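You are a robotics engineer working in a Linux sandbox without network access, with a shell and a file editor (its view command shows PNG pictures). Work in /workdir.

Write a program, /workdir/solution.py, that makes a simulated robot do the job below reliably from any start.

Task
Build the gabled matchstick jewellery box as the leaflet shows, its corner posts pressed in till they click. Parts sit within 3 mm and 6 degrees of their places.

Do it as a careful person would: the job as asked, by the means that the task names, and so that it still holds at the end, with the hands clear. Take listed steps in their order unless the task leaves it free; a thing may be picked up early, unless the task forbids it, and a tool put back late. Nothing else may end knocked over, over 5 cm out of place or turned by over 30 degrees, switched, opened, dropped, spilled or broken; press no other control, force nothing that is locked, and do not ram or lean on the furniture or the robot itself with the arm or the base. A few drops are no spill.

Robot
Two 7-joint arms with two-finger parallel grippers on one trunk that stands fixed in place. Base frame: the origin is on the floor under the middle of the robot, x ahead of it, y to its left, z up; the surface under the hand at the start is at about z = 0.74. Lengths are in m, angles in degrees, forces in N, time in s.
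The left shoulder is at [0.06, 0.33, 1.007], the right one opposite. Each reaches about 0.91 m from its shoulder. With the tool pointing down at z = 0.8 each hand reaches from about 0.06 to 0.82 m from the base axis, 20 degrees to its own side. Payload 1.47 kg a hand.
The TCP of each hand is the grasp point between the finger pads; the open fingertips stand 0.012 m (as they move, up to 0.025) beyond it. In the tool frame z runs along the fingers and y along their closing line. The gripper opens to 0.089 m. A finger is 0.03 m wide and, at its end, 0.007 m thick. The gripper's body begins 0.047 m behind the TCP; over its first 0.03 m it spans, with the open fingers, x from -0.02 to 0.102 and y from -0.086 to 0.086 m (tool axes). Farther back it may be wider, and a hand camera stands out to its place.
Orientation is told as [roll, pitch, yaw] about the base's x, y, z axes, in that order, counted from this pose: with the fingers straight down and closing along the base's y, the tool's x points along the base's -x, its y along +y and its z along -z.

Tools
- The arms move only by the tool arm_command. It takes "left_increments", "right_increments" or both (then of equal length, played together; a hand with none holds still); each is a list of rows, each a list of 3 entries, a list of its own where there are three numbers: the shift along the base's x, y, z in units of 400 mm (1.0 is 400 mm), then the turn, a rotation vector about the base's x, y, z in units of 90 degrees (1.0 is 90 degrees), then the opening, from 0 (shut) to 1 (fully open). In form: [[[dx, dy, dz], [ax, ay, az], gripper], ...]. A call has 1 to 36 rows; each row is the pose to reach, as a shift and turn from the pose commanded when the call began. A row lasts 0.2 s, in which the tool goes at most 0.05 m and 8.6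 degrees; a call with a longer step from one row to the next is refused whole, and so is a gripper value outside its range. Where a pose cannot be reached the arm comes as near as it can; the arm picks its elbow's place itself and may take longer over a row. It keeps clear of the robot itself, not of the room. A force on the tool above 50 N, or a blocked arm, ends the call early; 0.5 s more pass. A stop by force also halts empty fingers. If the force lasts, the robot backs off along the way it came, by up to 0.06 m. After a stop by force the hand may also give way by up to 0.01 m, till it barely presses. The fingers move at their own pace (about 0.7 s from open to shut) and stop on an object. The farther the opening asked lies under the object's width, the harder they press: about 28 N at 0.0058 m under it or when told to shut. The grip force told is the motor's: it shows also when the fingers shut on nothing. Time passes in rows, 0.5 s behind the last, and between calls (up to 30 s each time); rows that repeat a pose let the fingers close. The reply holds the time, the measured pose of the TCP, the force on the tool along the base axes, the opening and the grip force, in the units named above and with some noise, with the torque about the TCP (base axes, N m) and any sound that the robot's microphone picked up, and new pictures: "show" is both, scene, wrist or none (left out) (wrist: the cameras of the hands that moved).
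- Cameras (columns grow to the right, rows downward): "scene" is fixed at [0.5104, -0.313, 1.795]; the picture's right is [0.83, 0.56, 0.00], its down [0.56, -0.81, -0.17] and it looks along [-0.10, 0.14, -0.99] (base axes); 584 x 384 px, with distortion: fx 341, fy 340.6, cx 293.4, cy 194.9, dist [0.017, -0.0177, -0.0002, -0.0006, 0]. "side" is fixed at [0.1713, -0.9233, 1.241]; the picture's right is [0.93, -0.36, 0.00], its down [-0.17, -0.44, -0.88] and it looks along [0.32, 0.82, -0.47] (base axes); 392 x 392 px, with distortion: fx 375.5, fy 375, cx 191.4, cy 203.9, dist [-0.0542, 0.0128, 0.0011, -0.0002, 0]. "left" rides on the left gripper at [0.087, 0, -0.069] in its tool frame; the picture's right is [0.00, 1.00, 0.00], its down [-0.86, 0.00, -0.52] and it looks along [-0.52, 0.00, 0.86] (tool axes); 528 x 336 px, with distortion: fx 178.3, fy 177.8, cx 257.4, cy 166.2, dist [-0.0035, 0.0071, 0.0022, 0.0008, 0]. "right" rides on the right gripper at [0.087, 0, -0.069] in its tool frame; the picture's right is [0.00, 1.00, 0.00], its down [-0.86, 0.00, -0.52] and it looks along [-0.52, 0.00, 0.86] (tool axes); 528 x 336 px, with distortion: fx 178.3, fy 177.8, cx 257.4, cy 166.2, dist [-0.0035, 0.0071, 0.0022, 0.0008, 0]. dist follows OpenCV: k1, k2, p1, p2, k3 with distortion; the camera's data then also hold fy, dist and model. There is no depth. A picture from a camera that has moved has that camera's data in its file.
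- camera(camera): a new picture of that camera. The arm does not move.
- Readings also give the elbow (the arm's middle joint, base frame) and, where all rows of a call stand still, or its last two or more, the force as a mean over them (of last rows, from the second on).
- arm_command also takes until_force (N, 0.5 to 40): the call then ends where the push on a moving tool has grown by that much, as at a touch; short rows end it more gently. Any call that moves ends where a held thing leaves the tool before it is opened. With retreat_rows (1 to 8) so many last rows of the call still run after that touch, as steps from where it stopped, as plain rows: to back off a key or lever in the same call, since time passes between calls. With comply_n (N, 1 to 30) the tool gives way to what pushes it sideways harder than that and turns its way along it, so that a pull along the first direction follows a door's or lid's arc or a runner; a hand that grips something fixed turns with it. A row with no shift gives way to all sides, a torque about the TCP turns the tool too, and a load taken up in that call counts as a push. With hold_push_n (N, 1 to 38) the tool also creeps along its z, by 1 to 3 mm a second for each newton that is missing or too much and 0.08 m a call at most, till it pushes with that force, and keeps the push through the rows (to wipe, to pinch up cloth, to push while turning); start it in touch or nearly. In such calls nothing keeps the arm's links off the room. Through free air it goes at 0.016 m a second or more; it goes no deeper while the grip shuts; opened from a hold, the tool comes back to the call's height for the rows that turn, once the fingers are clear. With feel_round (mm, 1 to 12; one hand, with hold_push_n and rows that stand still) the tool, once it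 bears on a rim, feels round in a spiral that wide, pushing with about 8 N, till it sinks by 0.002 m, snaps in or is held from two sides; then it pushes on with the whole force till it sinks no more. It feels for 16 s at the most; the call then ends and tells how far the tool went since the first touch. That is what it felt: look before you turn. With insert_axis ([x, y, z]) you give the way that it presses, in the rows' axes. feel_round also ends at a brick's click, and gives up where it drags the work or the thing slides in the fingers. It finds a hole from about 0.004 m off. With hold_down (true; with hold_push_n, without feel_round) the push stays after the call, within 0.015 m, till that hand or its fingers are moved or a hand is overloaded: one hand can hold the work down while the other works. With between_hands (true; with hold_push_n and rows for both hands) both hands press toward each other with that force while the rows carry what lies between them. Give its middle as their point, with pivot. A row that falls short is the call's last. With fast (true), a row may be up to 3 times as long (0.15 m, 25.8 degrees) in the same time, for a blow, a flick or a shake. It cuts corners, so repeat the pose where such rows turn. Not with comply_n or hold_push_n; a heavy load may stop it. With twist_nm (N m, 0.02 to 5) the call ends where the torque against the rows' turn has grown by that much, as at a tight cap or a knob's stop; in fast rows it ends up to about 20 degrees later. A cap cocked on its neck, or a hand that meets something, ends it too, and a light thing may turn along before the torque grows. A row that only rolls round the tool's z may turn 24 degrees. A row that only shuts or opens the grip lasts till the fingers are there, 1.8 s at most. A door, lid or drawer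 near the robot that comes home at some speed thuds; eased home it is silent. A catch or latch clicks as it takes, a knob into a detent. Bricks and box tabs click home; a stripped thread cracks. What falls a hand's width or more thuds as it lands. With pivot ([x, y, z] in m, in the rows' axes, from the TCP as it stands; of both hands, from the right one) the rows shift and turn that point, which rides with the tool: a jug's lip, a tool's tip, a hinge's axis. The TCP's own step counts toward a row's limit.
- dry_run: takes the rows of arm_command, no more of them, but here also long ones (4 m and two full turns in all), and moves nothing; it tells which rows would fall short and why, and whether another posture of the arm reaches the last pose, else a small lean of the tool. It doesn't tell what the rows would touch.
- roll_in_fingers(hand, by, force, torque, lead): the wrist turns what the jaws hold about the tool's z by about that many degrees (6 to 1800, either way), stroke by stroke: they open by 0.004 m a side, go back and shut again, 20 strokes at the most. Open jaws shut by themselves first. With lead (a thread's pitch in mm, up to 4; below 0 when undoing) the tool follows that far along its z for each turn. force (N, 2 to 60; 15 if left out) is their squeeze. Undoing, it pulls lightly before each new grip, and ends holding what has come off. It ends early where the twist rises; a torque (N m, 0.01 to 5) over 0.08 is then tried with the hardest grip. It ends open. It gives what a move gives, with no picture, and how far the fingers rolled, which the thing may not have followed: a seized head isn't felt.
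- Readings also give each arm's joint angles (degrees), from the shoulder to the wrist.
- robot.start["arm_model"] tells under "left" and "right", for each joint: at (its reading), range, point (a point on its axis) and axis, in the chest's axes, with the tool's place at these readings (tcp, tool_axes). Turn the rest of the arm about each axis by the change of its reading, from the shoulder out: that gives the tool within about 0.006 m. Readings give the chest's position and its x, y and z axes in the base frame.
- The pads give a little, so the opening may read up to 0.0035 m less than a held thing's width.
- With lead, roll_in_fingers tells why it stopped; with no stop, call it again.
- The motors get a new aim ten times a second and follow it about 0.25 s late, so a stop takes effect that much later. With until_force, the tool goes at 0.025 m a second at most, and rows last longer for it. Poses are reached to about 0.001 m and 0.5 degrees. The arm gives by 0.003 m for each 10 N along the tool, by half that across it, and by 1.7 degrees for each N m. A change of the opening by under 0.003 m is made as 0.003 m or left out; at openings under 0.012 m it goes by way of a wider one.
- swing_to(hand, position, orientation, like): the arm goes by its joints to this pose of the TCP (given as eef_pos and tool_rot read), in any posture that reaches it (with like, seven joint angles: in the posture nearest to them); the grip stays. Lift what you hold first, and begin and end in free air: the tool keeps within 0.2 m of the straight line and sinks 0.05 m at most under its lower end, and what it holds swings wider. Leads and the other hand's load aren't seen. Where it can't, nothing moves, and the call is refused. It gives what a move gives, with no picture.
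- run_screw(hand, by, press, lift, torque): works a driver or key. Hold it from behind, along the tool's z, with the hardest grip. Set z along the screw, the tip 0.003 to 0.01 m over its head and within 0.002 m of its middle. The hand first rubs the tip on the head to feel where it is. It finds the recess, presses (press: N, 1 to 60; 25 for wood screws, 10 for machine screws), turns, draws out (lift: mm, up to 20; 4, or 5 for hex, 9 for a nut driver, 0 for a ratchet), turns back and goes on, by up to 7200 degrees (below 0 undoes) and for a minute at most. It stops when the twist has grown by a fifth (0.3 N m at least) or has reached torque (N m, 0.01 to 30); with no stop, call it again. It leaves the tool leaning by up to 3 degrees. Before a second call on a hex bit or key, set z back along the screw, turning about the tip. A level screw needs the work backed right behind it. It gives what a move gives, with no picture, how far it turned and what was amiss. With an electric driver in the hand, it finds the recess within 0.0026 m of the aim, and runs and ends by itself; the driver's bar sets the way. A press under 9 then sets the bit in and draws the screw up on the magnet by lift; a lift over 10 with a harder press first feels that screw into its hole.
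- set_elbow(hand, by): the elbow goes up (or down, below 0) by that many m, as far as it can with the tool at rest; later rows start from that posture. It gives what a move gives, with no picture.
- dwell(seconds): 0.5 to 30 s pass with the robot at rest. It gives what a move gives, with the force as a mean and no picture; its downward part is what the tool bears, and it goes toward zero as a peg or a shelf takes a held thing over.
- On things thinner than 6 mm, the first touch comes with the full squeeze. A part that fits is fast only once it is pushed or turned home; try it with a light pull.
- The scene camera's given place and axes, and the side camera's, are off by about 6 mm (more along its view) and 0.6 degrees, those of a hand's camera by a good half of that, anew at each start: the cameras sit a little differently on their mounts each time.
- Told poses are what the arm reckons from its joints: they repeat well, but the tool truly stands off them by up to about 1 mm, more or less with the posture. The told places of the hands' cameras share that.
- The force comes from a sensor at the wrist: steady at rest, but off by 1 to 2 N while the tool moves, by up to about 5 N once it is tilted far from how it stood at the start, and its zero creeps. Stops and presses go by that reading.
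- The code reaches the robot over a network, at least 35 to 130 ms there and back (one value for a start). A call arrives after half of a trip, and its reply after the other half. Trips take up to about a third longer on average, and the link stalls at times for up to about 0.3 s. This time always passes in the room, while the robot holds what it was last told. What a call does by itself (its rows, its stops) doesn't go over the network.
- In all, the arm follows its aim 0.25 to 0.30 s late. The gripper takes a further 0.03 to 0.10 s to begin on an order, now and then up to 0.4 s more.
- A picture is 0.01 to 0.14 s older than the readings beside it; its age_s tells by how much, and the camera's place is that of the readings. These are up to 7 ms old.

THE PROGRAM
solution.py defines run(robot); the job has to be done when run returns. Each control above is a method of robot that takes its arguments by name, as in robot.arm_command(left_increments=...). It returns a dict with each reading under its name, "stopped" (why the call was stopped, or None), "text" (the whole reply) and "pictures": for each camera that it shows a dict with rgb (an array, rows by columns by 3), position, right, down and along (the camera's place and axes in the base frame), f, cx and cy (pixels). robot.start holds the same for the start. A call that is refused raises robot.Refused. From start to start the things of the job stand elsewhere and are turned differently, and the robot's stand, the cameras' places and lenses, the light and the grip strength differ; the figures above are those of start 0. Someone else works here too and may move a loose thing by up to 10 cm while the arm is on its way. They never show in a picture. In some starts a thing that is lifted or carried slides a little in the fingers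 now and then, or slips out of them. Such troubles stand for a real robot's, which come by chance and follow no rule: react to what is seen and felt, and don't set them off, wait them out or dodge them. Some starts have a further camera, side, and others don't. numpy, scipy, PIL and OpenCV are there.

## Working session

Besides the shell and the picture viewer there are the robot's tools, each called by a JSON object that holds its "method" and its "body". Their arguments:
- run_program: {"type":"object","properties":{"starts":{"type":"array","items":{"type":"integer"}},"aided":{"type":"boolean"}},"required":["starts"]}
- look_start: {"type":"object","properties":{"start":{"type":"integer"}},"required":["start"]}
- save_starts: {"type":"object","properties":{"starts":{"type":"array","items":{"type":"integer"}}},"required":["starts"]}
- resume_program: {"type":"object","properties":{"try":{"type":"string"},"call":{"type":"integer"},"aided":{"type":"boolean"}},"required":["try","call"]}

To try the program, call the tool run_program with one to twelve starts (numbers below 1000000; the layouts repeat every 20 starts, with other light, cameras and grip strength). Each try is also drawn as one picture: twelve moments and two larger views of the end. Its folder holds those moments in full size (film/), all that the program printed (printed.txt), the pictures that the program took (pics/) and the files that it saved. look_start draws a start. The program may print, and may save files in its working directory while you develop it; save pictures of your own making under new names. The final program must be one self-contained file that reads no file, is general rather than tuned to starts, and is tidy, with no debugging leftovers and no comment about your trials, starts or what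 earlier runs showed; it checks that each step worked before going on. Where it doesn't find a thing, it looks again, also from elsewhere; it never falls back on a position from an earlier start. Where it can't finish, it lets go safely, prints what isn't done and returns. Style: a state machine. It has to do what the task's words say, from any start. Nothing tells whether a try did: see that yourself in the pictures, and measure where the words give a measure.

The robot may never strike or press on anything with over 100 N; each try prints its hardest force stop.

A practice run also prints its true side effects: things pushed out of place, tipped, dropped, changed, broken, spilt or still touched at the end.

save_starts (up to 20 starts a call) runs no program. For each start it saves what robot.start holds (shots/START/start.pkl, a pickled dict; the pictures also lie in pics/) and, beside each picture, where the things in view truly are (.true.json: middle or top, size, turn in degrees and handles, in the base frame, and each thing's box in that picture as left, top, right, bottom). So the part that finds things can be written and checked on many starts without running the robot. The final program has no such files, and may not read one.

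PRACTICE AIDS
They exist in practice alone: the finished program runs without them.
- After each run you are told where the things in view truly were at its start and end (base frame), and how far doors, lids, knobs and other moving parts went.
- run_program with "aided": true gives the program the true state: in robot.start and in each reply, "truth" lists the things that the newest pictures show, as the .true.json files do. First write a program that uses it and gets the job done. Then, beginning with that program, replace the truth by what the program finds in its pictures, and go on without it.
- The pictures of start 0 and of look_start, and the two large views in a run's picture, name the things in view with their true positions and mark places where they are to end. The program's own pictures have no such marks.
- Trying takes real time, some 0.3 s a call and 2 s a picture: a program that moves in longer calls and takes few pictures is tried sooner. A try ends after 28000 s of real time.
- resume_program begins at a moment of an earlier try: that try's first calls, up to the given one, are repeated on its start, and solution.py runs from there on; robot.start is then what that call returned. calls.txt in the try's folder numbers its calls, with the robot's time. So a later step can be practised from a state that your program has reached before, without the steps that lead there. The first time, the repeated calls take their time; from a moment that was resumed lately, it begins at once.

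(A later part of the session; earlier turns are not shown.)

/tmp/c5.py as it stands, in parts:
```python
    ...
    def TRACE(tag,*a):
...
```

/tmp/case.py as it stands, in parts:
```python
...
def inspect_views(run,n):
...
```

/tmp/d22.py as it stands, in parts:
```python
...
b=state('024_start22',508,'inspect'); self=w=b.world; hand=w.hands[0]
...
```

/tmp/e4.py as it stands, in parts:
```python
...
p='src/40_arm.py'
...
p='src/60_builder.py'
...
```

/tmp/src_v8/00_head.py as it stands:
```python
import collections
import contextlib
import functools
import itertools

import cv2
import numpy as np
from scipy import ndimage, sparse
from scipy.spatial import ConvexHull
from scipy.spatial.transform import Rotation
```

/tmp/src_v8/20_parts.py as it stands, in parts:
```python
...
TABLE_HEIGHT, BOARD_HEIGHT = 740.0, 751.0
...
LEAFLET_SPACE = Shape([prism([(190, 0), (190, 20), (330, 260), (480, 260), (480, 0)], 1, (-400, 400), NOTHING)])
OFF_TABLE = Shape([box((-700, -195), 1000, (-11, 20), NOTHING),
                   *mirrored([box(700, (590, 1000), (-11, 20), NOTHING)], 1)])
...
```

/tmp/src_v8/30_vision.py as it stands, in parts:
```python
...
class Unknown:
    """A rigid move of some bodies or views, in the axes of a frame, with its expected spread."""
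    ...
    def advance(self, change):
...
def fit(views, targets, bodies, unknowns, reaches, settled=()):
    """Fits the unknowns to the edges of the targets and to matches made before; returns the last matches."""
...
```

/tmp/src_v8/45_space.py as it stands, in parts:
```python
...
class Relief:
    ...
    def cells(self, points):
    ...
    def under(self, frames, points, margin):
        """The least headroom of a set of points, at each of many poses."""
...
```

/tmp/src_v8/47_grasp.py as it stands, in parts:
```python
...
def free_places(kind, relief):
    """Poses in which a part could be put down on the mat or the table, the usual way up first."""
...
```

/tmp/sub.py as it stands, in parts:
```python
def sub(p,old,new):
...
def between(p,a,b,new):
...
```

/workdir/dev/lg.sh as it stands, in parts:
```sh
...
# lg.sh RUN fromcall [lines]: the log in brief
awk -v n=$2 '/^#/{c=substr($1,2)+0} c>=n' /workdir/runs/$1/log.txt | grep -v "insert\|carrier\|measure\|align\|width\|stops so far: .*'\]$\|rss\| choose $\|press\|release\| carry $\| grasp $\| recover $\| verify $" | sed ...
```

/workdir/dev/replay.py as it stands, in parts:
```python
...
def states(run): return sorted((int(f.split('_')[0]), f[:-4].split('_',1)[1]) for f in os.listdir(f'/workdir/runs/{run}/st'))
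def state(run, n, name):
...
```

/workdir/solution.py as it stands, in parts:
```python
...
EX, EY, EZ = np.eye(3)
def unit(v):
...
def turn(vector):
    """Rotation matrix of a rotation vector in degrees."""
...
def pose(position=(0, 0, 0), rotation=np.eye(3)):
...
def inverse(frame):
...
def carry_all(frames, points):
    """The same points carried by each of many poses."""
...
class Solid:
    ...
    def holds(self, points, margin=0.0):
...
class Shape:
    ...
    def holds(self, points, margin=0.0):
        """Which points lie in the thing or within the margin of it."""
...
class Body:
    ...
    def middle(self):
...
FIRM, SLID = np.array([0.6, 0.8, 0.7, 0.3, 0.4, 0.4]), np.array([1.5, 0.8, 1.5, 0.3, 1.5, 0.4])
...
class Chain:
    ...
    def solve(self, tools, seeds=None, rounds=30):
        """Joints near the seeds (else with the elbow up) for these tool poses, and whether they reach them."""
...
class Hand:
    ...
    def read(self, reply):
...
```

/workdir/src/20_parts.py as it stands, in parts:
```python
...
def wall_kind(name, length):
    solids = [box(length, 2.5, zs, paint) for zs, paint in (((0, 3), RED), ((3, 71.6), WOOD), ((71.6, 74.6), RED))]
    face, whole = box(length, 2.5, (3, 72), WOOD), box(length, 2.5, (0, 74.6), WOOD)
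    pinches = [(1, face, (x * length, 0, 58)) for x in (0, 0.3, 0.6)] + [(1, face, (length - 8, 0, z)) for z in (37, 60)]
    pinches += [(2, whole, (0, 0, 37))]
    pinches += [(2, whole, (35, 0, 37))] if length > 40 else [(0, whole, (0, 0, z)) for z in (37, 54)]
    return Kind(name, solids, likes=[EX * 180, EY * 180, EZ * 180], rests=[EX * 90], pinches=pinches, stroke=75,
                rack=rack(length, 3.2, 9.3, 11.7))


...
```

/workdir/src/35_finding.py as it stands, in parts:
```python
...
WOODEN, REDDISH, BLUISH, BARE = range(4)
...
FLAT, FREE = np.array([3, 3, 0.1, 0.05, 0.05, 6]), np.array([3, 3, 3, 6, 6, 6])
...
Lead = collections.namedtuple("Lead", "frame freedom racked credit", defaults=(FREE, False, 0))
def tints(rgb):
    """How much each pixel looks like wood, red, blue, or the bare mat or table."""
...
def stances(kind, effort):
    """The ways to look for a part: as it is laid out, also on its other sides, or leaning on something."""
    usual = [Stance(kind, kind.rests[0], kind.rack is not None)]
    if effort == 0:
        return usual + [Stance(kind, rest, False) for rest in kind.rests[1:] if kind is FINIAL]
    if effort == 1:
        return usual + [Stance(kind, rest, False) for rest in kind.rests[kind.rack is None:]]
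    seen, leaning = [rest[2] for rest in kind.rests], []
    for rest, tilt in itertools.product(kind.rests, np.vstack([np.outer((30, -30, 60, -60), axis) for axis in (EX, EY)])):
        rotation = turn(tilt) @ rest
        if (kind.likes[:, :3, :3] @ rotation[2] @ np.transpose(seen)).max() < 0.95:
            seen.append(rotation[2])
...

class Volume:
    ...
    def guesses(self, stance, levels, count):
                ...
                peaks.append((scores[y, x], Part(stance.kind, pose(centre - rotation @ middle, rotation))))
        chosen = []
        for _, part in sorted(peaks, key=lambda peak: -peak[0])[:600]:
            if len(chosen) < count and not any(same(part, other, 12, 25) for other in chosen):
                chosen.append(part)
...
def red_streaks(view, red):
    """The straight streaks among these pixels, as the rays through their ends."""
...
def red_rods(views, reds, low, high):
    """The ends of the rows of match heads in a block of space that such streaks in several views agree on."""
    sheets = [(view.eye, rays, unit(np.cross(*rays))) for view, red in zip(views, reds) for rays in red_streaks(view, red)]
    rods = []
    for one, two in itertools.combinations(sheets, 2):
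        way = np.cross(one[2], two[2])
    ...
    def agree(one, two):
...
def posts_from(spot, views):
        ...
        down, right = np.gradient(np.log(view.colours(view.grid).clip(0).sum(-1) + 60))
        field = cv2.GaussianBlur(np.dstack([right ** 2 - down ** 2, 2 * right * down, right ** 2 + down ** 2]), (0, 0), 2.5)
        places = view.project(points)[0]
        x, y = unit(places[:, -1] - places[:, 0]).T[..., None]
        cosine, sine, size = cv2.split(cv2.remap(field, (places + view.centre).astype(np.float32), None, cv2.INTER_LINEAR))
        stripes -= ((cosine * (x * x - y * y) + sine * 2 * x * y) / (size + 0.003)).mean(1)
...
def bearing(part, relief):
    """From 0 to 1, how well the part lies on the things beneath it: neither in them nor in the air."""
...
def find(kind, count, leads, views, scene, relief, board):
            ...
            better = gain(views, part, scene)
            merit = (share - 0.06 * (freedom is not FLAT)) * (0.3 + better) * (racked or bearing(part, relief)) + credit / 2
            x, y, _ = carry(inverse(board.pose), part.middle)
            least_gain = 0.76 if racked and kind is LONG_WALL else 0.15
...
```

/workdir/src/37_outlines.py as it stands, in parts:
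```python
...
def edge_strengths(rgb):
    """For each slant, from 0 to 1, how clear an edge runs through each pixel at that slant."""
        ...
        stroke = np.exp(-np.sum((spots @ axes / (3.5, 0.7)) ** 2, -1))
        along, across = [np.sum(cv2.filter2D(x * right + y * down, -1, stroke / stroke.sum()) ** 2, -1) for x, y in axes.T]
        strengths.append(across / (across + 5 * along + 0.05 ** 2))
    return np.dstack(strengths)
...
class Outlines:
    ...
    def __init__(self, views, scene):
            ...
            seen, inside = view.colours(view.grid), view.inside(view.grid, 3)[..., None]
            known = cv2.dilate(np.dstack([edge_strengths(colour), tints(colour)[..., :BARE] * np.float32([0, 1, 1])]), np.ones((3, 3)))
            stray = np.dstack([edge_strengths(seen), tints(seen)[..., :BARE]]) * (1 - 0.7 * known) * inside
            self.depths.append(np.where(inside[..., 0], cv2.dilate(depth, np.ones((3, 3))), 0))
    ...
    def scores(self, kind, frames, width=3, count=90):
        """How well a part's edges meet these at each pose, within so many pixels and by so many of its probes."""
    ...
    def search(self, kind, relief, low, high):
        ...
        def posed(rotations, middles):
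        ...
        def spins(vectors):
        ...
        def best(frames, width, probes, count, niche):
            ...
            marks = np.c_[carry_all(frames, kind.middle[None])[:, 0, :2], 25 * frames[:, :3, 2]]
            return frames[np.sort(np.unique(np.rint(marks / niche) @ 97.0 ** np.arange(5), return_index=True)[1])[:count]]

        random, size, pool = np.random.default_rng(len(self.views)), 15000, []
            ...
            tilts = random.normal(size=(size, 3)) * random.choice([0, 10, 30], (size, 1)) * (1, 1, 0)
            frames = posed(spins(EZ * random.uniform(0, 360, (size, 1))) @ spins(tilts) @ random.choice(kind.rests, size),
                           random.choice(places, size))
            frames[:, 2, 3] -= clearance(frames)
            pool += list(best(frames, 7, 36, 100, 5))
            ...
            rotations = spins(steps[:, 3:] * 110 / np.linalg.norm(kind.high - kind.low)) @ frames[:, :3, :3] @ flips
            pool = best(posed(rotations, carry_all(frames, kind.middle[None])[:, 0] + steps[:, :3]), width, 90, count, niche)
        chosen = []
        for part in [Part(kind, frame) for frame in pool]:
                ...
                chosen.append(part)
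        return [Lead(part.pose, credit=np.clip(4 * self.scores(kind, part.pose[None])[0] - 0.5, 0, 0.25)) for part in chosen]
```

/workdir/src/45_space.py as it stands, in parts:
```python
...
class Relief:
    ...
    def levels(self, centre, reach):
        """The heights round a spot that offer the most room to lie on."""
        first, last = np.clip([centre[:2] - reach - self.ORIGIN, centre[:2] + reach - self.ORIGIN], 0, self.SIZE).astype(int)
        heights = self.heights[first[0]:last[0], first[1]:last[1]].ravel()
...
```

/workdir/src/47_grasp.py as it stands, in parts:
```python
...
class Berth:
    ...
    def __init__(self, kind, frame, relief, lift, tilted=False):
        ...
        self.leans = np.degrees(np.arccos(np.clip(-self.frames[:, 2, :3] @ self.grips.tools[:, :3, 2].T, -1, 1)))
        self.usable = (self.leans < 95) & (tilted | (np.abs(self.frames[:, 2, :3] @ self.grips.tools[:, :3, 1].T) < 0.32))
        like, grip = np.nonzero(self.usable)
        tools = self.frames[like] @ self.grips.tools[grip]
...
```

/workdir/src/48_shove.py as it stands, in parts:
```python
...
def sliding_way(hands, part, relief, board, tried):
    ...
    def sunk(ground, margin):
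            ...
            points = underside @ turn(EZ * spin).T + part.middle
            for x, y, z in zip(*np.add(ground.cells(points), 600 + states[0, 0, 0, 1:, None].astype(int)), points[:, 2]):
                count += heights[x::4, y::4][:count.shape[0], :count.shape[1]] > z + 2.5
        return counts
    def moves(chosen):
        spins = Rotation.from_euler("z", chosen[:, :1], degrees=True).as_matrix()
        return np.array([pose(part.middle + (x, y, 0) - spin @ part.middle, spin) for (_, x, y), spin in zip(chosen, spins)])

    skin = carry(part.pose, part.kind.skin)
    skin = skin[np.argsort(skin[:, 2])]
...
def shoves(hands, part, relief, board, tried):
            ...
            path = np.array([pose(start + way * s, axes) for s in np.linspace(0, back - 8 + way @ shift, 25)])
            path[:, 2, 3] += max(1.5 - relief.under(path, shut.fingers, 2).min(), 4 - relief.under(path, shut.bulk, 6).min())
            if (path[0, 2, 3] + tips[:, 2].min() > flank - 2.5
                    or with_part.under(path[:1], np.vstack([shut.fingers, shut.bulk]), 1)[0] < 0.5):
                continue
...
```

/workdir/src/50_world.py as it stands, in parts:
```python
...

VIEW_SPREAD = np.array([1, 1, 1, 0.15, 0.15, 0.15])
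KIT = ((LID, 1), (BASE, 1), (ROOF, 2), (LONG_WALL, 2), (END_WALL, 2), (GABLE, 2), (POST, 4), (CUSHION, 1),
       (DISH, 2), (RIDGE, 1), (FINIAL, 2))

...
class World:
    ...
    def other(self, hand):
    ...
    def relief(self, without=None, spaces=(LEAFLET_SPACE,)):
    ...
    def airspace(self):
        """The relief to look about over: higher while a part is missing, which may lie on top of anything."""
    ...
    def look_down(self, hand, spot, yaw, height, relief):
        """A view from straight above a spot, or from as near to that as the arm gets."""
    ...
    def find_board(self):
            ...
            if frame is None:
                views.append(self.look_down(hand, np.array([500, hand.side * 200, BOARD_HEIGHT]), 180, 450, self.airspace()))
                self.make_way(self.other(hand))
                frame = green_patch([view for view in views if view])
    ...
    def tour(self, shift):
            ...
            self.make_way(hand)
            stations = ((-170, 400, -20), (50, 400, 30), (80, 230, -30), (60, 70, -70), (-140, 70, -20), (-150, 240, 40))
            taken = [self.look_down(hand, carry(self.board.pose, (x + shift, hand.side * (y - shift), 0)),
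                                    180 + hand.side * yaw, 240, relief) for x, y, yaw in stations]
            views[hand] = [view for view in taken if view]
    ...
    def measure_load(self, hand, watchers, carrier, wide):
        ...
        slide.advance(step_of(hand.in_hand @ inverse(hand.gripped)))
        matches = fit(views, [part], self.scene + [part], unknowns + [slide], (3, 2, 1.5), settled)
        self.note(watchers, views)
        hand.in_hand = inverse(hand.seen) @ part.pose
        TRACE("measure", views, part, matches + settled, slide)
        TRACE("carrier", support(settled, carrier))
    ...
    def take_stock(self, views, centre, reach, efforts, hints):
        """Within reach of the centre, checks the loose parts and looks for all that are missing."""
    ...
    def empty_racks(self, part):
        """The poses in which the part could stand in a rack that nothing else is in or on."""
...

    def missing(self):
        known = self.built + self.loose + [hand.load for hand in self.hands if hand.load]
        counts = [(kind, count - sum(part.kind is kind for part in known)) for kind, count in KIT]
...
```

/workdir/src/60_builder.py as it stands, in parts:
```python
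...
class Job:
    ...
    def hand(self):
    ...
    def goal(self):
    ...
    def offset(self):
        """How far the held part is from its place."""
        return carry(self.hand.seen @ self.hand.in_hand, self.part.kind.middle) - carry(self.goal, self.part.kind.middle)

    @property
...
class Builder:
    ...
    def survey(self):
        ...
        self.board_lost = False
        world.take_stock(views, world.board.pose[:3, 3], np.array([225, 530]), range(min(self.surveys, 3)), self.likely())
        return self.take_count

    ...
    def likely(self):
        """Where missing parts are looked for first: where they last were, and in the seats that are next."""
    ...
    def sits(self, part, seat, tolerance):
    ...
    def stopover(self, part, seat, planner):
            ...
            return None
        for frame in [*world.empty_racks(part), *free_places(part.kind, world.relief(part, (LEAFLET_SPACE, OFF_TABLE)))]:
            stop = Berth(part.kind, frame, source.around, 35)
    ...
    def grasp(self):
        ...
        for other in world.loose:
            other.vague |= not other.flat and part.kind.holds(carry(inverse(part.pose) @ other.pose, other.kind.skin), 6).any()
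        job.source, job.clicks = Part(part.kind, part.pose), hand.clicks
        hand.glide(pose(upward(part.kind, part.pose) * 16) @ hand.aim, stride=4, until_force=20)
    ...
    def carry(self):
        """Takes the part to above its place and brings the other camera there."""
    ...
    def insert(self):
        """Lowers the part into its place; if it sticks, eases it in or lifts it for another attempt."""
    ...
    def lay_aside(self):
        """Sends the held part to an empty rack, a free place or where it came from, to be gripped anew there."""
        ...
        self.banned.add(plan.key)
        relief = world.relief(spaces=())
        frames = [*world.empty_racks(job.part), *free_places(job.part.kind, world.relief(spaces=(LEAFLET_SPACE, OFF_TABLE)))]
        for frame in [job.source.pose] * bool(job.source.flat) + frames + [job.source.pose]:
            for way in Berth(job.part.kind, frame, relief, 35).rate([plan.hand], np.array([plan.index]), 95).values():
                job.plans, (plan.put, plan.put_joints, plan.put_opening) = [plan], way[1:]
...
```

```bash
cd /workdir; python - <<'E'
exec(open('/tmp/sub.py').read())
def S(f,old,new): sub('src/'+f,old,new)
S('00_head.py','import collections\n','''"""Builds the gabled matchstick jewellery box as its leaflet shows.

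The hand cameras survey the board, and models of the parts are fitted to their pictures. Then, step by step, one
hand takes a part to its seat while the other watches, feels it in and checks that it sits. A part that has slipped
or been moved is looked for and picked up again. The Builder at the end of the file is the state machine.
"""

import collections
''')
S('20_parts.py','''    pinches = [(1, face, (x * length, 0, 58)) for x in (0, 0.3, 0.6)] + [(1, face, (length - 8, 0, z)) for z in (37, 60)]
''','''    pinches = [(1, face, (x * length, 0, 58)) for x in (0, 0.3, 0.6)]
    pinches += [(1, face, (length - 8, 0, z)) for z in (37, 60)]
''')
S('35_finding.py','''    for rest, tilt in itertools.product(kind.rests, np.vstack([np.outer((30, -30, 60, -60), axis) for axis in (EX, EY)])):
        rotation = turn(tilt) @ rest
''','''    for rest, axis, tilt in itertools.product(kind.rests, (EX, EY), (30, -30, 60, -60)):
        rotation = turn(axis * tilt) @ rest
''')
S('35_finding.py','''    sheets = [(view.eye, rays, unit(np.cross(*rays))) for view, red in zip(views, reds) for rays in red_streaks(view, red)]
''','''    sheets = [(view.eye, rays, unit(np.cross(*rays)))
              for view, red in zip(views, reds) for rays in red_streaks(view, red)]
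''')
S('35_finding.py','''    chosen = []
    for _, rod in sorted(rods, key=lambda entry: -sum(size for size, other in rods if agree(entry[1], other)) - entry[0]):
''','''    def backing(entry):
        return entry[0] + sum(size for size, other in rods if agree(entry[1], other))

    chosen = []
    for _, rod in sorted(rods, key=backing, reverse=True):
''')
S('35_finding.py','''        field = cv2.GaussianBlur(np.dstack([right ** 2 - down ** 2, 2 * right * down, right ** 2 + down ** 2]), (0, 0), 2.5)
''','''        field = np.dstack([right ** 2 - down ** 2, 2 * right * down, right ** 2 + down ** 2])
        field = cv2.GaussianBlur(field, (0, 0), 2.5)
''')
S('35_finding.py','''cv2.remap(field, (places + view.centre).astype(np.float32), None, cv2.INTER_LINEAR)''','''cv2.remap(field, np.float32(places + view.centre), None, cv2.INTER_LINEAR)''')
S('35_finding.py','''            merit = (share - 0.06 * (freedom is not FLAT)) * (0.3 + better) * (racked or bearing(part, relief)) + credit / 2
''','''            borne = 1 if racked else bearing(part, relief)
            merit = (share - 0.06 * (freedom is not FLAT)) * (0.3 + better) * borne + credit / 2
''')
S('37_outlines.py','''        along, across = [np.sum(cv2.filter2D(x * right + y * down, -1, stroke / stroke.sum()) ** 2, -1) for x, y in axes.T]
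''','''        stroke /= stroke.sum()
        along, across = [np.sum(cv2.filter2D(x * right + y * down, -1, stroke) ** 2, -1) for x, y in axes.T]
''')
S('37_outlines.py','''            known = cv2.dilate(np.dstack([edge_strengths(colour), tints(colour)[..., :BARE] * np.float32([0, 1, 1])]), np.ones((3, 3)))
''','''            known = np.dstack([edge_strengths(colour), tints(colour)[..., :BARE] * np.float32([0, 1, 1])])
            known = cv2.dilate(known, np.ones((3, 3)))
''')
S('37_outlines.py','''            return frames[np.sort(np.unique(np.rint(marks / niche) @ 97.0 ** np.arange(5), return_index=True)[1])[:count]]
''','''            firsts = np.unique(np.rint(marks / niche) @ 97.0 ** np.arange(5), return_index=True)[1]
            return frames[np.sort(firsts)[:count]]
''')
S('37_outlines.py','''            frames = posed(spins(EZ * random.uniform(0, 360, (size, 1))) @ spins(tilts) @ random.choice(kind.rests, size),
                           random.choice(places, size))
''','''            yaws = EZ * random.uniform(0, 360, (size, 1))
            frames = posed(spins(yaws) @ spins(tilts) @ random.choice(kind.rests, size), random.choice(places, size))
''')
S('37_outlines.py','''            pool = best(posed(rotations, carry_all(frames, kind.middle[None])[:, 0] + steps[:, :3]), width, 90, count, niche)
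''','''            middles = carry_all(frames, kind.middle[None])[:, 0] + steps[:, :3]
            pool = best(posed(rotations, middles), width, 90, count, niche)
''')
S('37_outlines.py','''        return [Lead(part.pose, credit=np.clip(4 * self.scores(kind, part.pose[None])[0] - 0.5, 0, 0.25)) for part in chosen]''',
'''        return [Lead(part.pose, credit=np.clip(4 * self.scores(kind, part.pose[None])[0] - 0.5, 0, 0.25))
                for part in chosen]''')
S('45_space.py','''np.clip([centre[:2] - reach - self.ORIGIN, centre[:2] + reach - self.ORIGIN], 0, self.SIZE).astype(int)''','''np.clip(centre[:2] + np.array([-reach, reach]) - self.ORIGIN, 0, self.SIZE).astype(int)''')
S('47_grasp.py','''        self.usable = (self.leans < 95) & (tilted | (np.abs(self.frames[:, 2, :3] @ self.grips.tools[:, :3, 1].T) < 0.32))
''','''        closes_level = np.abs(self.frames[:, 2, :3] @ self.grips.tools[:, :3, 1].T) < 0.32
        self.usable = (self.leans < 95) & (tilted | closes_level)
''')
S('48_shove.py','''            for x, y, z in zip(*np.add(ground.cells(points), 600 + states[0, 0, 0, 1:, None].astype(int)), points[:, 2]):
''','''            cells = np.add(ground.cells(points), 600 + states[0, 0, 0, 1:, None].astype(int))
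            for x, y, z in zip(*cells, points[:, 2]):
''')
S('48_shove.py','''        return np.array([pose(part.middle + (x, y, 0) - spin @ part.middle, spin) for (_, x, y), spin in zip(chosen, spins)])
''','''        return np.array([pose(part.middle + (x, y, 0) - spin @ part.middle, spin)
                         for (_, x, y), spin in zip(chosen, spins)])
''')
S('48_shove.py','''            path[:, 2, 3] += max(1.5 - relief.under(path, shut.fingers, 2).min(), 4 - relief.under(path, shut.bulk, 6).min())
''','''            path[:, 2, 3] += max(1.5 - relief.under(path, shut.fingers, 2).min(),
                                 4 - relief.under(path, shut.bulk, 6).min())
''')
S('50_world.py','''                views.append(self.look_down(hand, np.array([500, hand.side * 200, BOARD_HEIGHT]), 180, 450, self.airspace()))
''','''                spot = np.array([500, hand.side * 200, BOARD_HEIGHT])
                views.append(self.look_down(hand, spot, 180, 450, self.airspace()))
''')
S('50_world.py','''            stations = ((-170, 400, -20), (50, 400, 30), (80, 230, -30), (60, 70, -70), (-140, 70, -20), (-150, 240, 40))
''','')
S('50_world.py','for x, y, yaw in stations]','for x, y, yaw in STATIONS]')
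S('50_world.py','''VIEW_SPREAD = np.array([1, 1, 1, 0.15, 0.15, 0.15])
''','''VIEW_SPREAD = np.array([1, 1, 1, 0.15, 0.15, 0.15])
STATIONS = ((-170, 400, -20), (50, 400, 30), (80, 230, -30), (60, 70, -70), (-140, 70, -20), (-150, 240, 40))
''')
S('50_world.py','''    def missing(self):
''','''    def places_for(self, part):
        """The poses in which the part could be put down: in empty racks, then on free ground."""
        return [*self.empty_racks(part), *free_places(part.kind, self.relief(part, (LEAFLET_SPACE, OFF_TABLE)))]

    def missing(self):
''')
S('60_builder.py','''        return carry(self.hand.seen @ self.hand.in_hand, self.part.kind.middle) - carry(self.goal, self.part.kind.middle)
''','''        middle = self.part.kind.middle
        return carry(self.hand.seen @ self.hand.in_hand, middle) - carry(self.goal, middle)
''')
S('60_builder.py','''        world.take_stock(views, world.board.pose[:3, 3], np.array([225, 530]), range(min(self.surveys, 3)), self.likely())
''','''        efforts = range(min(self.surveys, 3))
        world.take_stock(views, world.board.pose[:3, 3], np.array([225, 530]), efforts, self.likely())
''')
S('60_builder.py','''[*world.empty_racks(part), *free_places(part.kind, world.relief(part, (LEAFLET_SPACE, OFF_TABLE)))]''','world.places_for(part)')
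S('60_builder.py','''            other.vague |= not other.flat and part.kind.holds(carry(inverse(part.pose) @ other.pose, other.kind.skin), 6).any()
''','''            if not other.flat and part.kind.holds(carry(inverse(part.pose) @ other.pose, other.kind.skin), 6).any():
                other.vague = True
''')
S('60_builder.py','''        relief = world.relief(spaces=())
        frames = [*world.empty_racks(job.part), *free_places(job.part.kind, world.relief(spaces=(LEAFLET_SPACE, OFF_TABLE)))]
        for frame in [job.source.pose] * bool(job.source.flat) + frames + [job.source.pose]:
''','''        relief, frames = world.relief(spaces=()), world.places_for(job.part)
        frames.insert(0 if job.source.flat else len(frames), job.source.pose)
        for frame in frames:
''')
E
./clean.sh; awk 'length>120' solution.py
cat > dev/lint.py <<'E'
import ast,collections,re
src=open('/workdir/solution.py').read(); t=ast.parse(src)
loads=collections.Counter(n.id for n in ast.walk(t) if isinstance(n,ast.Name) and isinstance(n.ctx,ast.Load))
attrs=collections.Counter(n.attr for n in ast.walk(t) if isinstance(n,ast.Attribute) and isinstance(n.ctx,ast.Load))
for n in t.body:
    if isinstance(n,(ast.FunctionDef,ast.ClassDef)) and not loads[n.name]: print('unused def',n.name)
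    if isinstance(n,ast.Assign):
        for x in ast.walk(n):
            if isinstance(x,ast.Name) and isinstance(x.ctx,ast.Store) and not loads[x.id]: print('unused global',x.id)
    if isinstance(n,(ast.Import,ast.ImportFrom)):
        for a in n.names:
            if not loads[a.asname or a.name]: print('unused import',a.name)
    if isinstance(n,ast.ClassDef):
        for m in n.body:
            if isinstance(m,ast.FunctionDef) and not m.name.startswith('__') and not attrs[m.name]: print('unused method',n.name,m.name)
for n in ast.walk(t):
    if isinstance(n,ast.Attribute) and isinstance(n.ctx,ast.Store) and not attrs[n.attr]: print('unused attr',n.attr,n.lineno)
    if isinstance(n,ast.FunctionDef):
        l={x.id for x in ast.walk(n) if isinstance(x,ast.Name) and isinstance(x.ctx,ast.Load)}
        for x in ast.walk(n):
            if isinstance(x,ast.Name) and isinstance(x.ctx,ast.Store) and x.id not in l and x.id!='_': print('unused local',n.name,x.id,x.lineno)
            if isinstance(x,ast.arg) and x.arg not in l and x.arg!='self': print('unused arg',n.name,x.arg)
import builtins
stores={n.id for n in ast.walk(t) if isinstance(n,ast.Name) and not isinstance(n.ctx,ast.Load)}|{n.name for n in ast.walk(t) if isinstance(n,(ast.FunctionDef,ast.ClassDef,ast.ExceptHandler))}|{n.arg for n in ast.walk(t) if isinstance(n,ast.arg)}|{a.asname or a.name for n in ast.walk(t) if isinstance(n,(ast.Import,ast.ImportFrom)) for a in n.names}
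print('undefined',[k for k in loads if k not in stores and not hasattr(builtins,k)])
E
python dev/lint.py
cat > /tmp/c6.py <<'E'
exec(open('/tmp/case.py').read())
for run in ('031_start124','031_start135'):
    n=[s for s in states(run) if s[1]=='lay_aside'][0]; b=state(run,*n); t=time.time(); print(run,n,b.lay_aside().__name__,b.job.goal[:3,3],b.job.goal[2,:3],round(time.time()-t,1))
run,n='030_start71',71
b0=state(run,n,'inspect'); b,vs=inspect_views(run,n); w=b.world; before=list(w.loose)
w.take_stock(vs,b0.spot,np.array([135,135]),(1,2),b.likely()); print([(p.kind.name,p.middle) for p in w.loose if p not in before])
E
python /tmp/c6.py
```

```text
2913 solution.py
0
unused def run
unused local measure_load matches 2288
unused attr error 602
unused attr error 636
undefined []
031_start124 (880, 'lay_aside') carry [580.26 384.01 751.06] [0. 0. 1.] 8.2
031_start135 (837, 'lay_aside') carry [546.65  30.   755.6 ] [ 0. -1.  0.] 3.7
[('post', array([ 623.64, -111.62,  777.29]))]
```

```bash
cd /workdir; grep -n "\.error" src/*.py dev/*.py | cut -c1-170; sed -n 596,652p solution.py
```

```text
src/30_vision.py:184:        self.error = self.spread.copy()
src/30_vision.py:218:            unknown.error = error
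dev/calib5.py:17:        print('mount',um.step,um.error,'board',step_of(board.pose),support(ms,board))

    def __init__(self, movers, spread, frame=None):
        self.movers = movers
        self.frames = [m.pose.copy() if frame is None else frame.copy() for m in movers]
        self.spread = np.array(spread, float)
        self.step = np.zeros(6)
        self.error = self.spread.copy()

    def slopes(self, match, slope, points):
        result = np.zeros((len(points), 6))
        for mover, frame in zip(self.movers, self.frames):
            if mover is match["body"] or mover is match["view"]:
                moment = np.cross(points - carry(frame, self.step[:3]), slope) * np.pi / 180
                result += np.c_[slope @ frame[:3, :3], moment @ frame[:3, :3]] * (1 if mover is match["body"] else -1)
        return result

    def advance(self, change):
        before = twist(self.step)
        self.step = np.r_[self.step[:3] + change[:3], turn_of(turn(change[3:]) @ before[:3, :3])]
        for mover, frame in zip(self.movers, self.frames):
            mover.pose = trued(frame @ twist(self.step) @ inverse(before) @ inverse(frame) @ mover.pose)


def adjust(matches, unknowns, scale):
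    """Moves the unknowns till the matched edges fit; `scale` is the misfit in pixels that counts as stray."""
    for tolerance in scale * np.array([2.0, 1.4, 1.0, 1.0]):
        spread = np.concatenate([u.spread for u in unknowns])
        normal = np.diag(spread ** -2.0)
        pull = np.concatenate([u.step for u in unknowns]) / spread ** 2
        for match in matches:
            residual, slope, points = misfit(match)
            jacobian = np.hstack([u.slopes(match, slope, points) for u in unknowns])
            crowd = np.bincount(match["edge"])[match["edge"]]
            weight = match["weight"] / (1 + (residual / tolerance) ** 2) ** 2 / (0.4 ** 2 + crowd * 0.12 ** 2)
            normal += jacobian.T @ (jacobian * weight[:, None])
            pull += jacobian.T @ (residual * weight)
        covariance = np.linalg.inv(normal)
        for unknown, change, error in zip(unknowns, np.split(-covariance @ pull, len(unknowns)),
                                          np.split(np.sqrt(np.diag(covariance)), len(unknowns))):
            unknown.advance(change)
            unknown.error = error


def fit(views, targets, bodies, unknowns, reaches, settled=()):
    """Fits the unknowns to the edges of the targets and to matches made before; returns the last matches."""
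    matches = []
    for reach in reaches:
        matches = [match_edges(view, body, bodies + view.hands, reach, body.shape.spacing)
                   for view in views for body in targets]
        matches = [m for m in matches if m is not None]
        adjust(matches + list(settled), unknowns, 0.3 * reach)
    return matches


def support(matches, body):
    """The share and the number of the body's edge samples that lie on edges in the pictures."""
    good = [(m["weight"] > 0.3) & (np.abs(misfit(m)[0]) < 0.9) for m in matches if m["body"] is body]
```

```bash
cd /workdir; python - <<'E'
exec(open('/tmp/sub.py').read())
def S(f,old,new): sub('src/'+f,old,new)
S('30_vision.py','        self.error = self.spread.copy()\n','')
between('src/30_vision.py','        covariance = np.linalg.inv(normal)','\n\ndef fit(','''        for unknown, change in zip(unknowns, np.split(np.linalg.solve(normal, -pull), len(unknowns))):
            unknown.advance(change)
''')
S('50_world.py','''        matches = fit(views, [part], self.scene + [part], unknowns + [slide], (3, 2, 1.5), settled)
''','''        fit(views, [part], self.scene + [part], unknowns + [slide], (3, 2, 1.5), settled)
''')
S('50_world.py','''TRACE("measure", views, part, matches + settled, slide)''','''TRACE("measure", views, part, fit(views, [part], self.scene + [part], [Unknown([part], FIRM / 1000)], (1.5,)) + settled, slide)''')
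E
./clean.sh; python dev/lint.py; python /tmp/c6.py | tail -1; cp solution.py /tmp/final_v9.py; cp -r src /tmp/src_v9
```

```text
2909 solution.py
0
unused def run
undefined []
[('post', array([ 623.64, -111.62,  777.29]))]
```

{"method": "run_program", "body": {"starts": [204,217]}}

```text
start 204: the program ran to its end; ended at 1670 s after 1106 calls; force stops 0; side effects: none; picture: runs/032_start204/film.png
truly, at the start (base frame, m): ring cushion middle [0.382, -0.083, 0.763], turned -90.0 degrees; earring dish middle [0.383, -0.349, 0.758], turned -89.0 degrees; earring dish middle [0.378, -0.252, 0.763], turned 2.0 degrees; long wall middle [0.627, 0.345, 0.788], turned -90.0 degrees; long wall middle [0.58, 0.345, 0.788], turned -90.0 degrees; end wall middle [0.533, 0.4, 0.788], turned -90.0 degrees; end wall middle [0.533, 0.29, 0.788], turned -90.0 degrees; lid board middle [0.384, 0.099, 0.769], turned 88.0 degrees; gable end middle [0.432, 0.35, 0.778], turned -90.0 degrees; gable end middle [0.484, 0.35, 0.778], turned 90.0 degrees; roof panel middle [0.483, -0.14, 0.762], turned 83.0 degrees; roof panel middle [0.599, -0.15, 0.762], turned 90.0 degrees; ridge middle [0.59, -0.275, 0.769], turned 20.0 degrees; finial middle [0.308, -0.284, 0.747], turned 82.0 degrees; finial middle [0.436, -0.333, 0.762], turned 136.0 degrees; corner post middle [0.373, 0.445, 0.794], turned -90.0 degrees
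truly, at the end (base frame, m): ring cushion middle [0.569, 0.074, 0.769], turned -90.0 degrees; earring dish middle [0.569, 0.027, 0.769], turned -90.0 degrees; earring dish middle [0.569, 0.121, 0.769], turned 90.0 degrees; long wall middle [0.611, 0.074, 0.804], turned -90.0 degrees; long wall middle [0.526, 0.074, 0.804], turned 90.0 degrees; end wall middle [0.569, -0.006, 0.804], turned 180.0 degrees; end wall middle [0.569, 0.154, 0.804], turned -180.0 degrees; lid board middle [0.568, 0.074, 0.857], turned 90.0 degrees; gable end middle [0.568, 0.149, 0.874], turned -180.0 degrees; gable end middle [0.569, 0.0, 0.874], turned 1.0 degrees; roof panel middle [0.531, 0.075, 0.877], turned -90.0 degrees; roof panel middle [0.605, 0.075, 0.877], turned 90.0 degrees; ridge middle [0.568, 0.076, 0.905], turned 90.0 degrees; finial middle [0.567, 0.134, 0.923], turned -127.0 degrees; finial middle [0.569, 0.018, 0.923], turned -144.0 degrees; corner post middle [0.611, 0.155, 0.8], turned -180.0 degrees

start 217: the program ran to its end; ended at 1850 s after 1194 calls; force stops 0; side effects: none; picture: runs/032_start217/film.png
truly, at the start (base frame, m): ring cushion middle [0.355, -0.131, 0.763], turned -172.0 degrees; earring dish middle [0.324, -0.368, 0.759], turned -81.0 degrees; earring dish middle [0.371, -0.219, 0.763], turned -62.0 degrees; long wall middle [0.627, 0.295, 0.788], turned -90.0 degrees; long wall middle [0.58, 0.295, 0.788], turned -90.0 degrees; end wall middle [0.533, 0.35, 0.788], turned -90.0 degrees; end wall middle [0.533, 0.24, 0.788], turned -90.0 degrees; lid board middle [0.412, 0.025, 0.769], turned -90.0 degrees; gable end middle [0.432, 0.3, 0.778], turned -90.0 degrees; gable end middle [0.484, 0.3, 0.778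], turned 90.0 degrees; roof panel middle [0.487, -0.2, 0.762], turned -90.0 degrees; roof panel middle [0.599, -0.2, 0.762], turned 90.0 degrees; ridge middle [0.598, -0.314, 0.769], turned 175.0 degrees; finial middle [0.536, -0.384, 0.762], turned 55.0 degrees; finial middle [0.342, -0.292, 0.762], turned -127.0 degrees; corner post middle [0.373, 0.395, 0.794], turned -90.0 degrees
truly, at the end (base frame, m): ring cushion middle [0.568, 0.026, 0.769], turned -90.0 degrees; earring dish middle [0.57, 0.072, 0.769], turned -90.0 degrees; earring dish middle [0.568, -0.021, 0.769], turned -90.0 degrees; long wall middle [0.611, 0.025, 0.804], turned -90.0 degrees; long wall middle [0.526, 0.025, 0.804], turned 90.0 degrees; end wall middle [0.569, 0.106, 0.804], turned 180.0 degrees; end wall middle [0.569, -0.055, 0.804], turned 0.0 degrees; lid board middle [0.568, 0.025, 0.857], turned 90.0 degrees; gable end middle [0.569, 0.099, 0.874], turned 180.0 degrees; gable end middle [0.568, -0.049, 0.874], turned 0.0 degrees; roof panel middle [0.531, 0.025, 0.877], turned -90.0 degrees; roof panel middle [0.606, 0.025, 0.877], turned 90.0 degrees; ridge middle [0.57, 0.025, 0.905], turned -90.0 degrees; finial middle [0.571, 0.084, 0.924], turned 23.0 degrees; finial middle [0.57, -0.033, 0.924], turned -111.0 degrees; corner post middle [0.527, 0.106, 0.8], turned 180.0 degrees
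Hitch: the fingers did not close on the roof panel.
```

```bash
cd /workdir
cp /tmp/final_v9.py v/final_v9.txt
```

```text
(no output)
```

View /workdir/runs/032_start217/film.png

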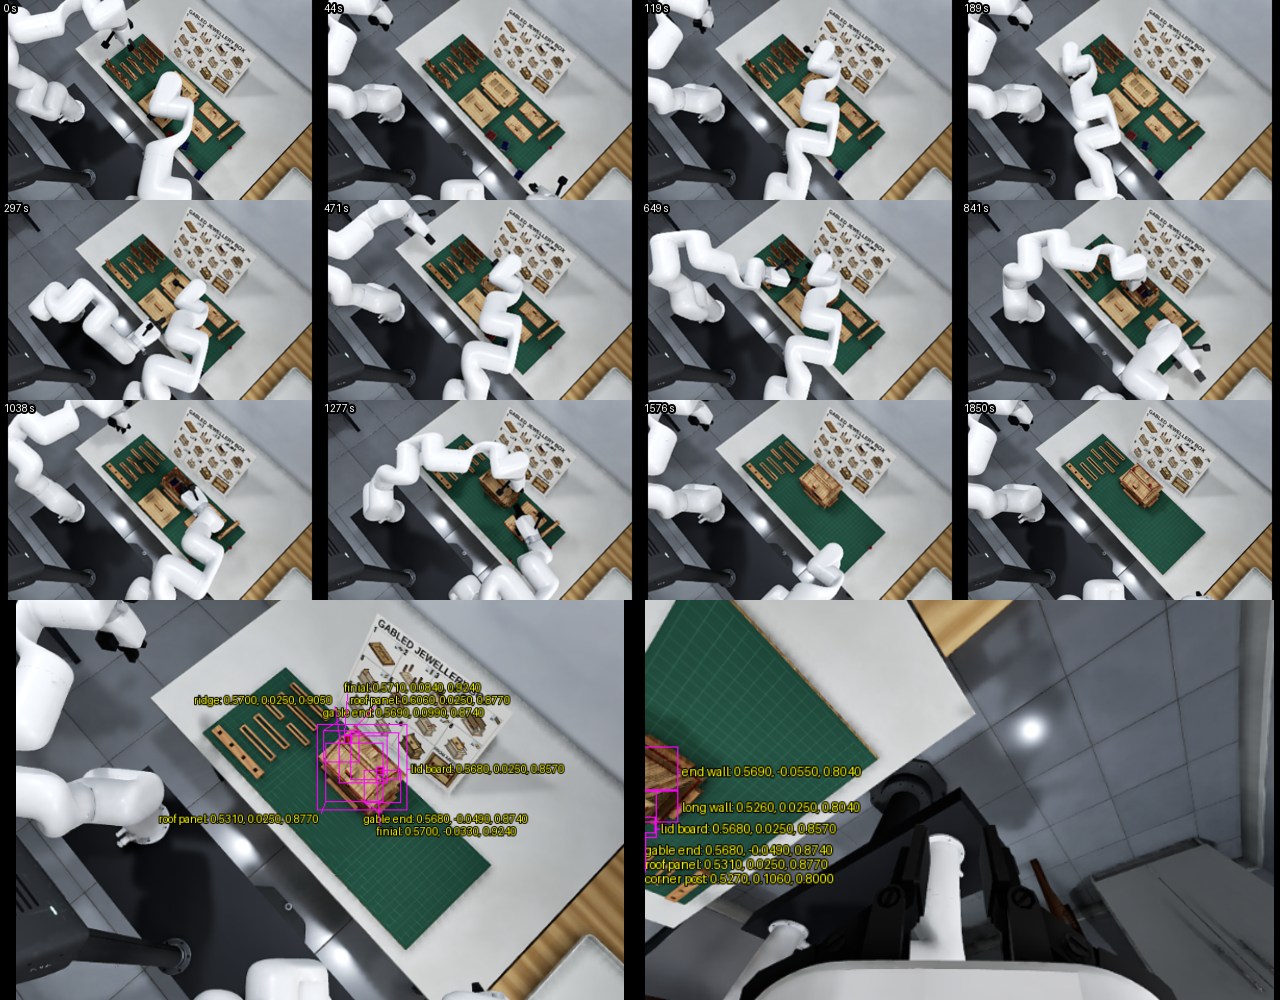

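```bash
cd /workdir; grep -n "INJECT\|HITCH\|approach\|drags\|    shove\|left its" runs/031_start127/log.txt | sed -e 's/  */ /g' -e 's/np.float64//g' | cut -c1-150 | awk -F: '$1>170' | head -64
```

```text
171: INJECT drop of long wall at [623. 2. 920.] moving [ -9. -22. 8.]
172: HITCH the long wall has left the fingers
176:#539 1598s approach long wall right cost 11.1 lean 22/51 w 75 open 86/93 at [654. -22. 760.] to [612. -25. 767.] RELAY
178:#540 1666s approach long wall right cost 11.2 lean 22/51 w 75 open 86/93 at [654. -22. 760.] to [612. -25. 767.] RELAY
180:#540 1692s approach long wall right cost 10.9 lean 22/52 w 75 open 86/93 at [654. -22. 760.] to [612. -25. 767.] RELAY
182:#540 1712s approach long wall right cost 10.9 lean 22/52 w 75 open 86/93 at [654. -22. 760.] to [612. -25. 767.] RELAY
184:#540 1730s approach long wall right cost 13.2 lean 26/49 w 75 open 91/93 at [654. -22. 760.] to [612. -25. 767.] RELAY
208:#605 1932s approach long wall left cost 0.5 lean 0/0 w 5 open 21/21 at [580. 245. 788.] to [527. -26. 767.]
214: HITCH the long wall has left the fingers
218:#640 2037s approach long wall left cost 0.6 lean 23/0 w 5 open 21/21 at [600. 245. 794.] to [527. -26. 767.]
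222: HITCH the fingers met something beside the long wall
226:#662 2125s approach long wall left cost 0.5 lean 5/0 w 5 open 21/21 at [584. 245. 788.] to [527. -26. 767.]
248:#707 2292s approach end wall left cost 0.4 lean 0/0 w 5 open 21/21 at [533. 189. 788.] to [ 570. -105. 767.]
275:#754 2479s approach end wall left cost 0.2 lean 0/0 w 5 open 21/21 at [533. 299. 788.] to [570. 54. 767.]
281: HITCH the end wall has left the fingers
285:#779 2582s approach end wall left cost 8.4 lean 11/65 w 74 open 90/92 at [594. 102. 762.] to [570. 54. 767.] RELAY
292: INJECT drop of end wall at [497. 43. 906.] moving [ 3. 11. 4.]
293: HITCH the end wall has left the fingers
297:#827 2753s approach end wall left cost 8.2 lean 7/53 w 74 open 90/92 at [490. 142. 761.] to [570. 54. 767.] RELAY
327:#890 2993s approach lid right cost 0.6 lean 0/0 w 14 open 30/30 at [413. -26. 769.] to [570. -25. 842.]
345:#935 3132s approach gable left cost 0.4 lean 0/0 w 9 open 25/25 at [484. 250. 778.] to [570. -98. 848.]
364:#981 3248s approach gable right cost 0.4 lean 0/0 w 9 open 25/25 at [432. 250. 778.] to [570. 49. 848.]
424:#1092 3578s approach roof panel right cost 6.8 lean 29/5 w 24 open 40/40 at [ 641. -260. 763.] to [601. -25. 869.]
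444:#1137 3681s approach roof panel right cost 3.3 lean 0/35 w 24 open 40/40 at [ 531. -251. 762.] to [540. -26. 869.]
449: INJECT drop of roof panel at [ 559. -120. 958.] moving [-1. 14. -2.]
450: HITCH the roof panel has left the fingers
460: shove right roof panel [ 638.73 -264.66 757. ] [ -0. -15. 0.] [ 0. 0. -1.]
465: shove right roof panel [ 640.87 -287.25 756.31] [ -7.5 -12.99 0. ] [-0.17 -0.3 -0.94]
470: shove right roof panel [ 640.02 -288.82 756.74] [ -0. -15. 0.] [ 0. 0. -1.]
475: shove right roof panel [ 640.77 -309. 756.42] [-10.61 -10.61 0. ] [-0.24 0.24 -0.94]
480: shove right roof panel [ 640.73 -308.64 755.9 ] [ -3.88 -14.49 0. ] [ 0. 0. -1.]
485: shove right roof panel [ 640.97 -318.17 756.79] [-10.61 10.61 0. ] [-0.24 -0.24 -0.94]
490: shove right roof panel [ 639.82 -316.53 756.87] [ 0. 15. 0.] [-0. -0.34 -0.94]
495: shove right roof panel [ 643.04 -293.63 756.43] [-12.99 -7.5 0. ] [ 0. 0. -1.]
500: shove right roof panel [ 639.82 -295.81 756.53] [-3.88 14.49 0. ] [ 0. 0. -1.]
505: shove right roof panel [ 639.85 -286.02 756.51] [ 3.88 14.49 0. ] [ 0. 0. -1.]
510: shove right roof panel [ 647.3 -267.41 756.6 ] [ -7.5 -12.99 0. ] [ 0. 0. -1.]
516: shove right roof panel [ 647.23 -267.49 756.5 ] [-12.99 -7.5 0. ] [ 0. 0. -1.]
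521: shove right roof panel [ 636.78 -270.52 757.63] [ 7.5 -12.99 0. ] [ 0. 0. -1.]
526: shove right roof panel [ 643.61 -273.31 756.38] [-15. 0. 0.] [ 0. 0. -1.]
532: shove right roof panel [ 638.61 -273.85 757.03] [-10.61 10.61 0. ] [ 0. 0. -1.]
538: shove right roof panel [ 639.46 -264.81 756.85] [ 3.88 14.49 0. ] [ 0. 0. -1.]
543: shove right roof panel [ 646.97 -246.61 756.52] [ -7.5 -12.99 0. ] [ 0. 0. -1.]
549: shove right roof panel [ 646.97 -246.67 756.43] [ -0. -15. 0.] [-0.34 0. -0.94]
554: shove right roof panel [ 648.86 -266.15 756.53] [-3.88 14.49 0. ] [ 0. 0. -1.]
559: shove right roof panel [ 646.69 -255.99 756.55] [-15. 0. 0.] [ 0. 0. -1.]
564: shove right roof panel [ 639.76 -256.5 756.63] [12.99 -7.5 0. ] [ 0. 0. -1.]
569: shove right roof panel [ 654.04 -260.23 756.35] [-12.99 7.5 0. ] [ 0. 0. -1.]
574: shove right roof panel [ 639.88 -260.79 756.61] [15. 0. 0.] [ 0. 0. -1.]
579: shove right roof panel [ 659.11 -260.92 756.31] [ -0. -15. 0.] [ 0. 0. -1.]
584: shove right roof panel [ 659.83 -284.14 756.28] [-25.98 -15. 0. ] [ 0. 0. -1.]
589: shove right roof panel [ 635.71 -290.33 757.33] [ 7.5 -12.99 0. ] [ 0. 0. -1.]
594: shove right roof panel [ 641.88 -292.72 756.55] [-10.61 10.61 0. ] [-0.24 0.24 -0.94]
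597:#1744 6042s approach roof panel right cost 12.9 lean 62/65 w 24 open 40/40 at [ 650. -285. 776.] to [540. -26. 869.]
620:#1802 6178s approach ridge right cost 2.5 lean 0/0 w 7 open 23/23 at [ 641. -419. 768.] to [570. -26. 887.]
643:#1889 6369s approach finial right cost 5.7 lean 50/40 w 16 open 32/32 at [ 513. -464. 748.] to [570. -83. 912.]
648: INJECT drop of finial at [ 575. -167. 931.] moving [-2. 20. 9.]
650: HITCH the finial has left the fingers
654:#1918 6454s approach finial right cost 4.0 lean 20/20 w 23 open 39/39 at [ 647. -141. 759.] to [432. 8. 759.] STOP
674:#1974 6616s approach finial right cost 7.3 lean 2/90 w 16 open 32/32 at [440. -0. 759.] to [570. -82. 912.]
711:#2038 6795s approach finial right cost 1.6 lean 2/0 w 16 open 32/32 at [ 425. -406. 763.] to [570. 32. 912.]
716: INJECT drop of finial at [593. -66. 982.] moving [-4. 24. 7.]
718: HITCH the finial has left the fingers
722:#2071 6858s approach finial right cost 2.8 lean 10/10 w 16 open 32/32 at [687. -75. 751.] to [570. 32. 912.]
```

```bash
cd /workdir; grep -n "INJECT\|HITCH\|approach\|drags\|    shove\|left its" runs/031_start139/log.txt | sed -e 's/  */ /g' -e 's/np.float64//g' | cut -c1-170 | tail -14
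```

```text
371:#931 2562s approach roof panel right cost 8.9 lean 20/55 w 24 open 40/40 at [ 733. -266. 760.] to [587. 25. 869.]
373:#931 2564s approach roof panel right cost 8.9 lean 20/55 w 24 open 40/40 at [ 733. -266. 760.] to [587. 25. 869.]
375:#931 2565s approach roof panel right cost 9.0 lean 41/5 w 24 open 40/40 at [ 733. -266. 760.] to [587. 25. 869.]
377:#931 2566s approach roof panel right cost 9.0 lean 41/5 w 24 open 40/40 at [ 733. -266. 760.] to [587. 25. 869.]
379:#931 2568s approach roof panel right cost 14.1 lean 30/65 w 24 open 40/40 at [ 733. -266. 760.] to [587. 25. 869.]
381:#931 2570s approach roof panel right cost 14.6 lean 30/65 w 24 open 40/40 at [ 733. -266. 760.] to [587. 25. 869.]
383:#931 2575s approach roof panel right cost 11.3 lean 7/0 w 72 open 88/88 at [ 733. -266. 760.] to [470. 130. 751.] STOP
403:#987 2769s approach roof panel left cost 8.1 lean 40/5 w 24 open 40/40 at [470. 130. 762.] to [648. 26. 869.]
423:#1027 2891s approach roof panel right cost 3.5 lean 0/35 w 24 open 40/40 at [ 551. -212. 763.] to [588. 25. 869.]
443:#1082 3024s approach ridge right cost 2.4 lean 0/0 w 7 open 23/23 at [ 613. -344. 768.] to [618. 25. 888.]
448: INJECT drop of ridge at [644. -23. 968.] moving [-10. 20. 10.]
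449: HITCH the ridge has left the fingers
453:#1118 3119s approach ridge right cost 12.6 lean 59/68 w 3 open 19/21 at [726. -28. 754.] to [618. 25. 888.] RELAY
457: HITCH the fingers met something beside the ridge
```

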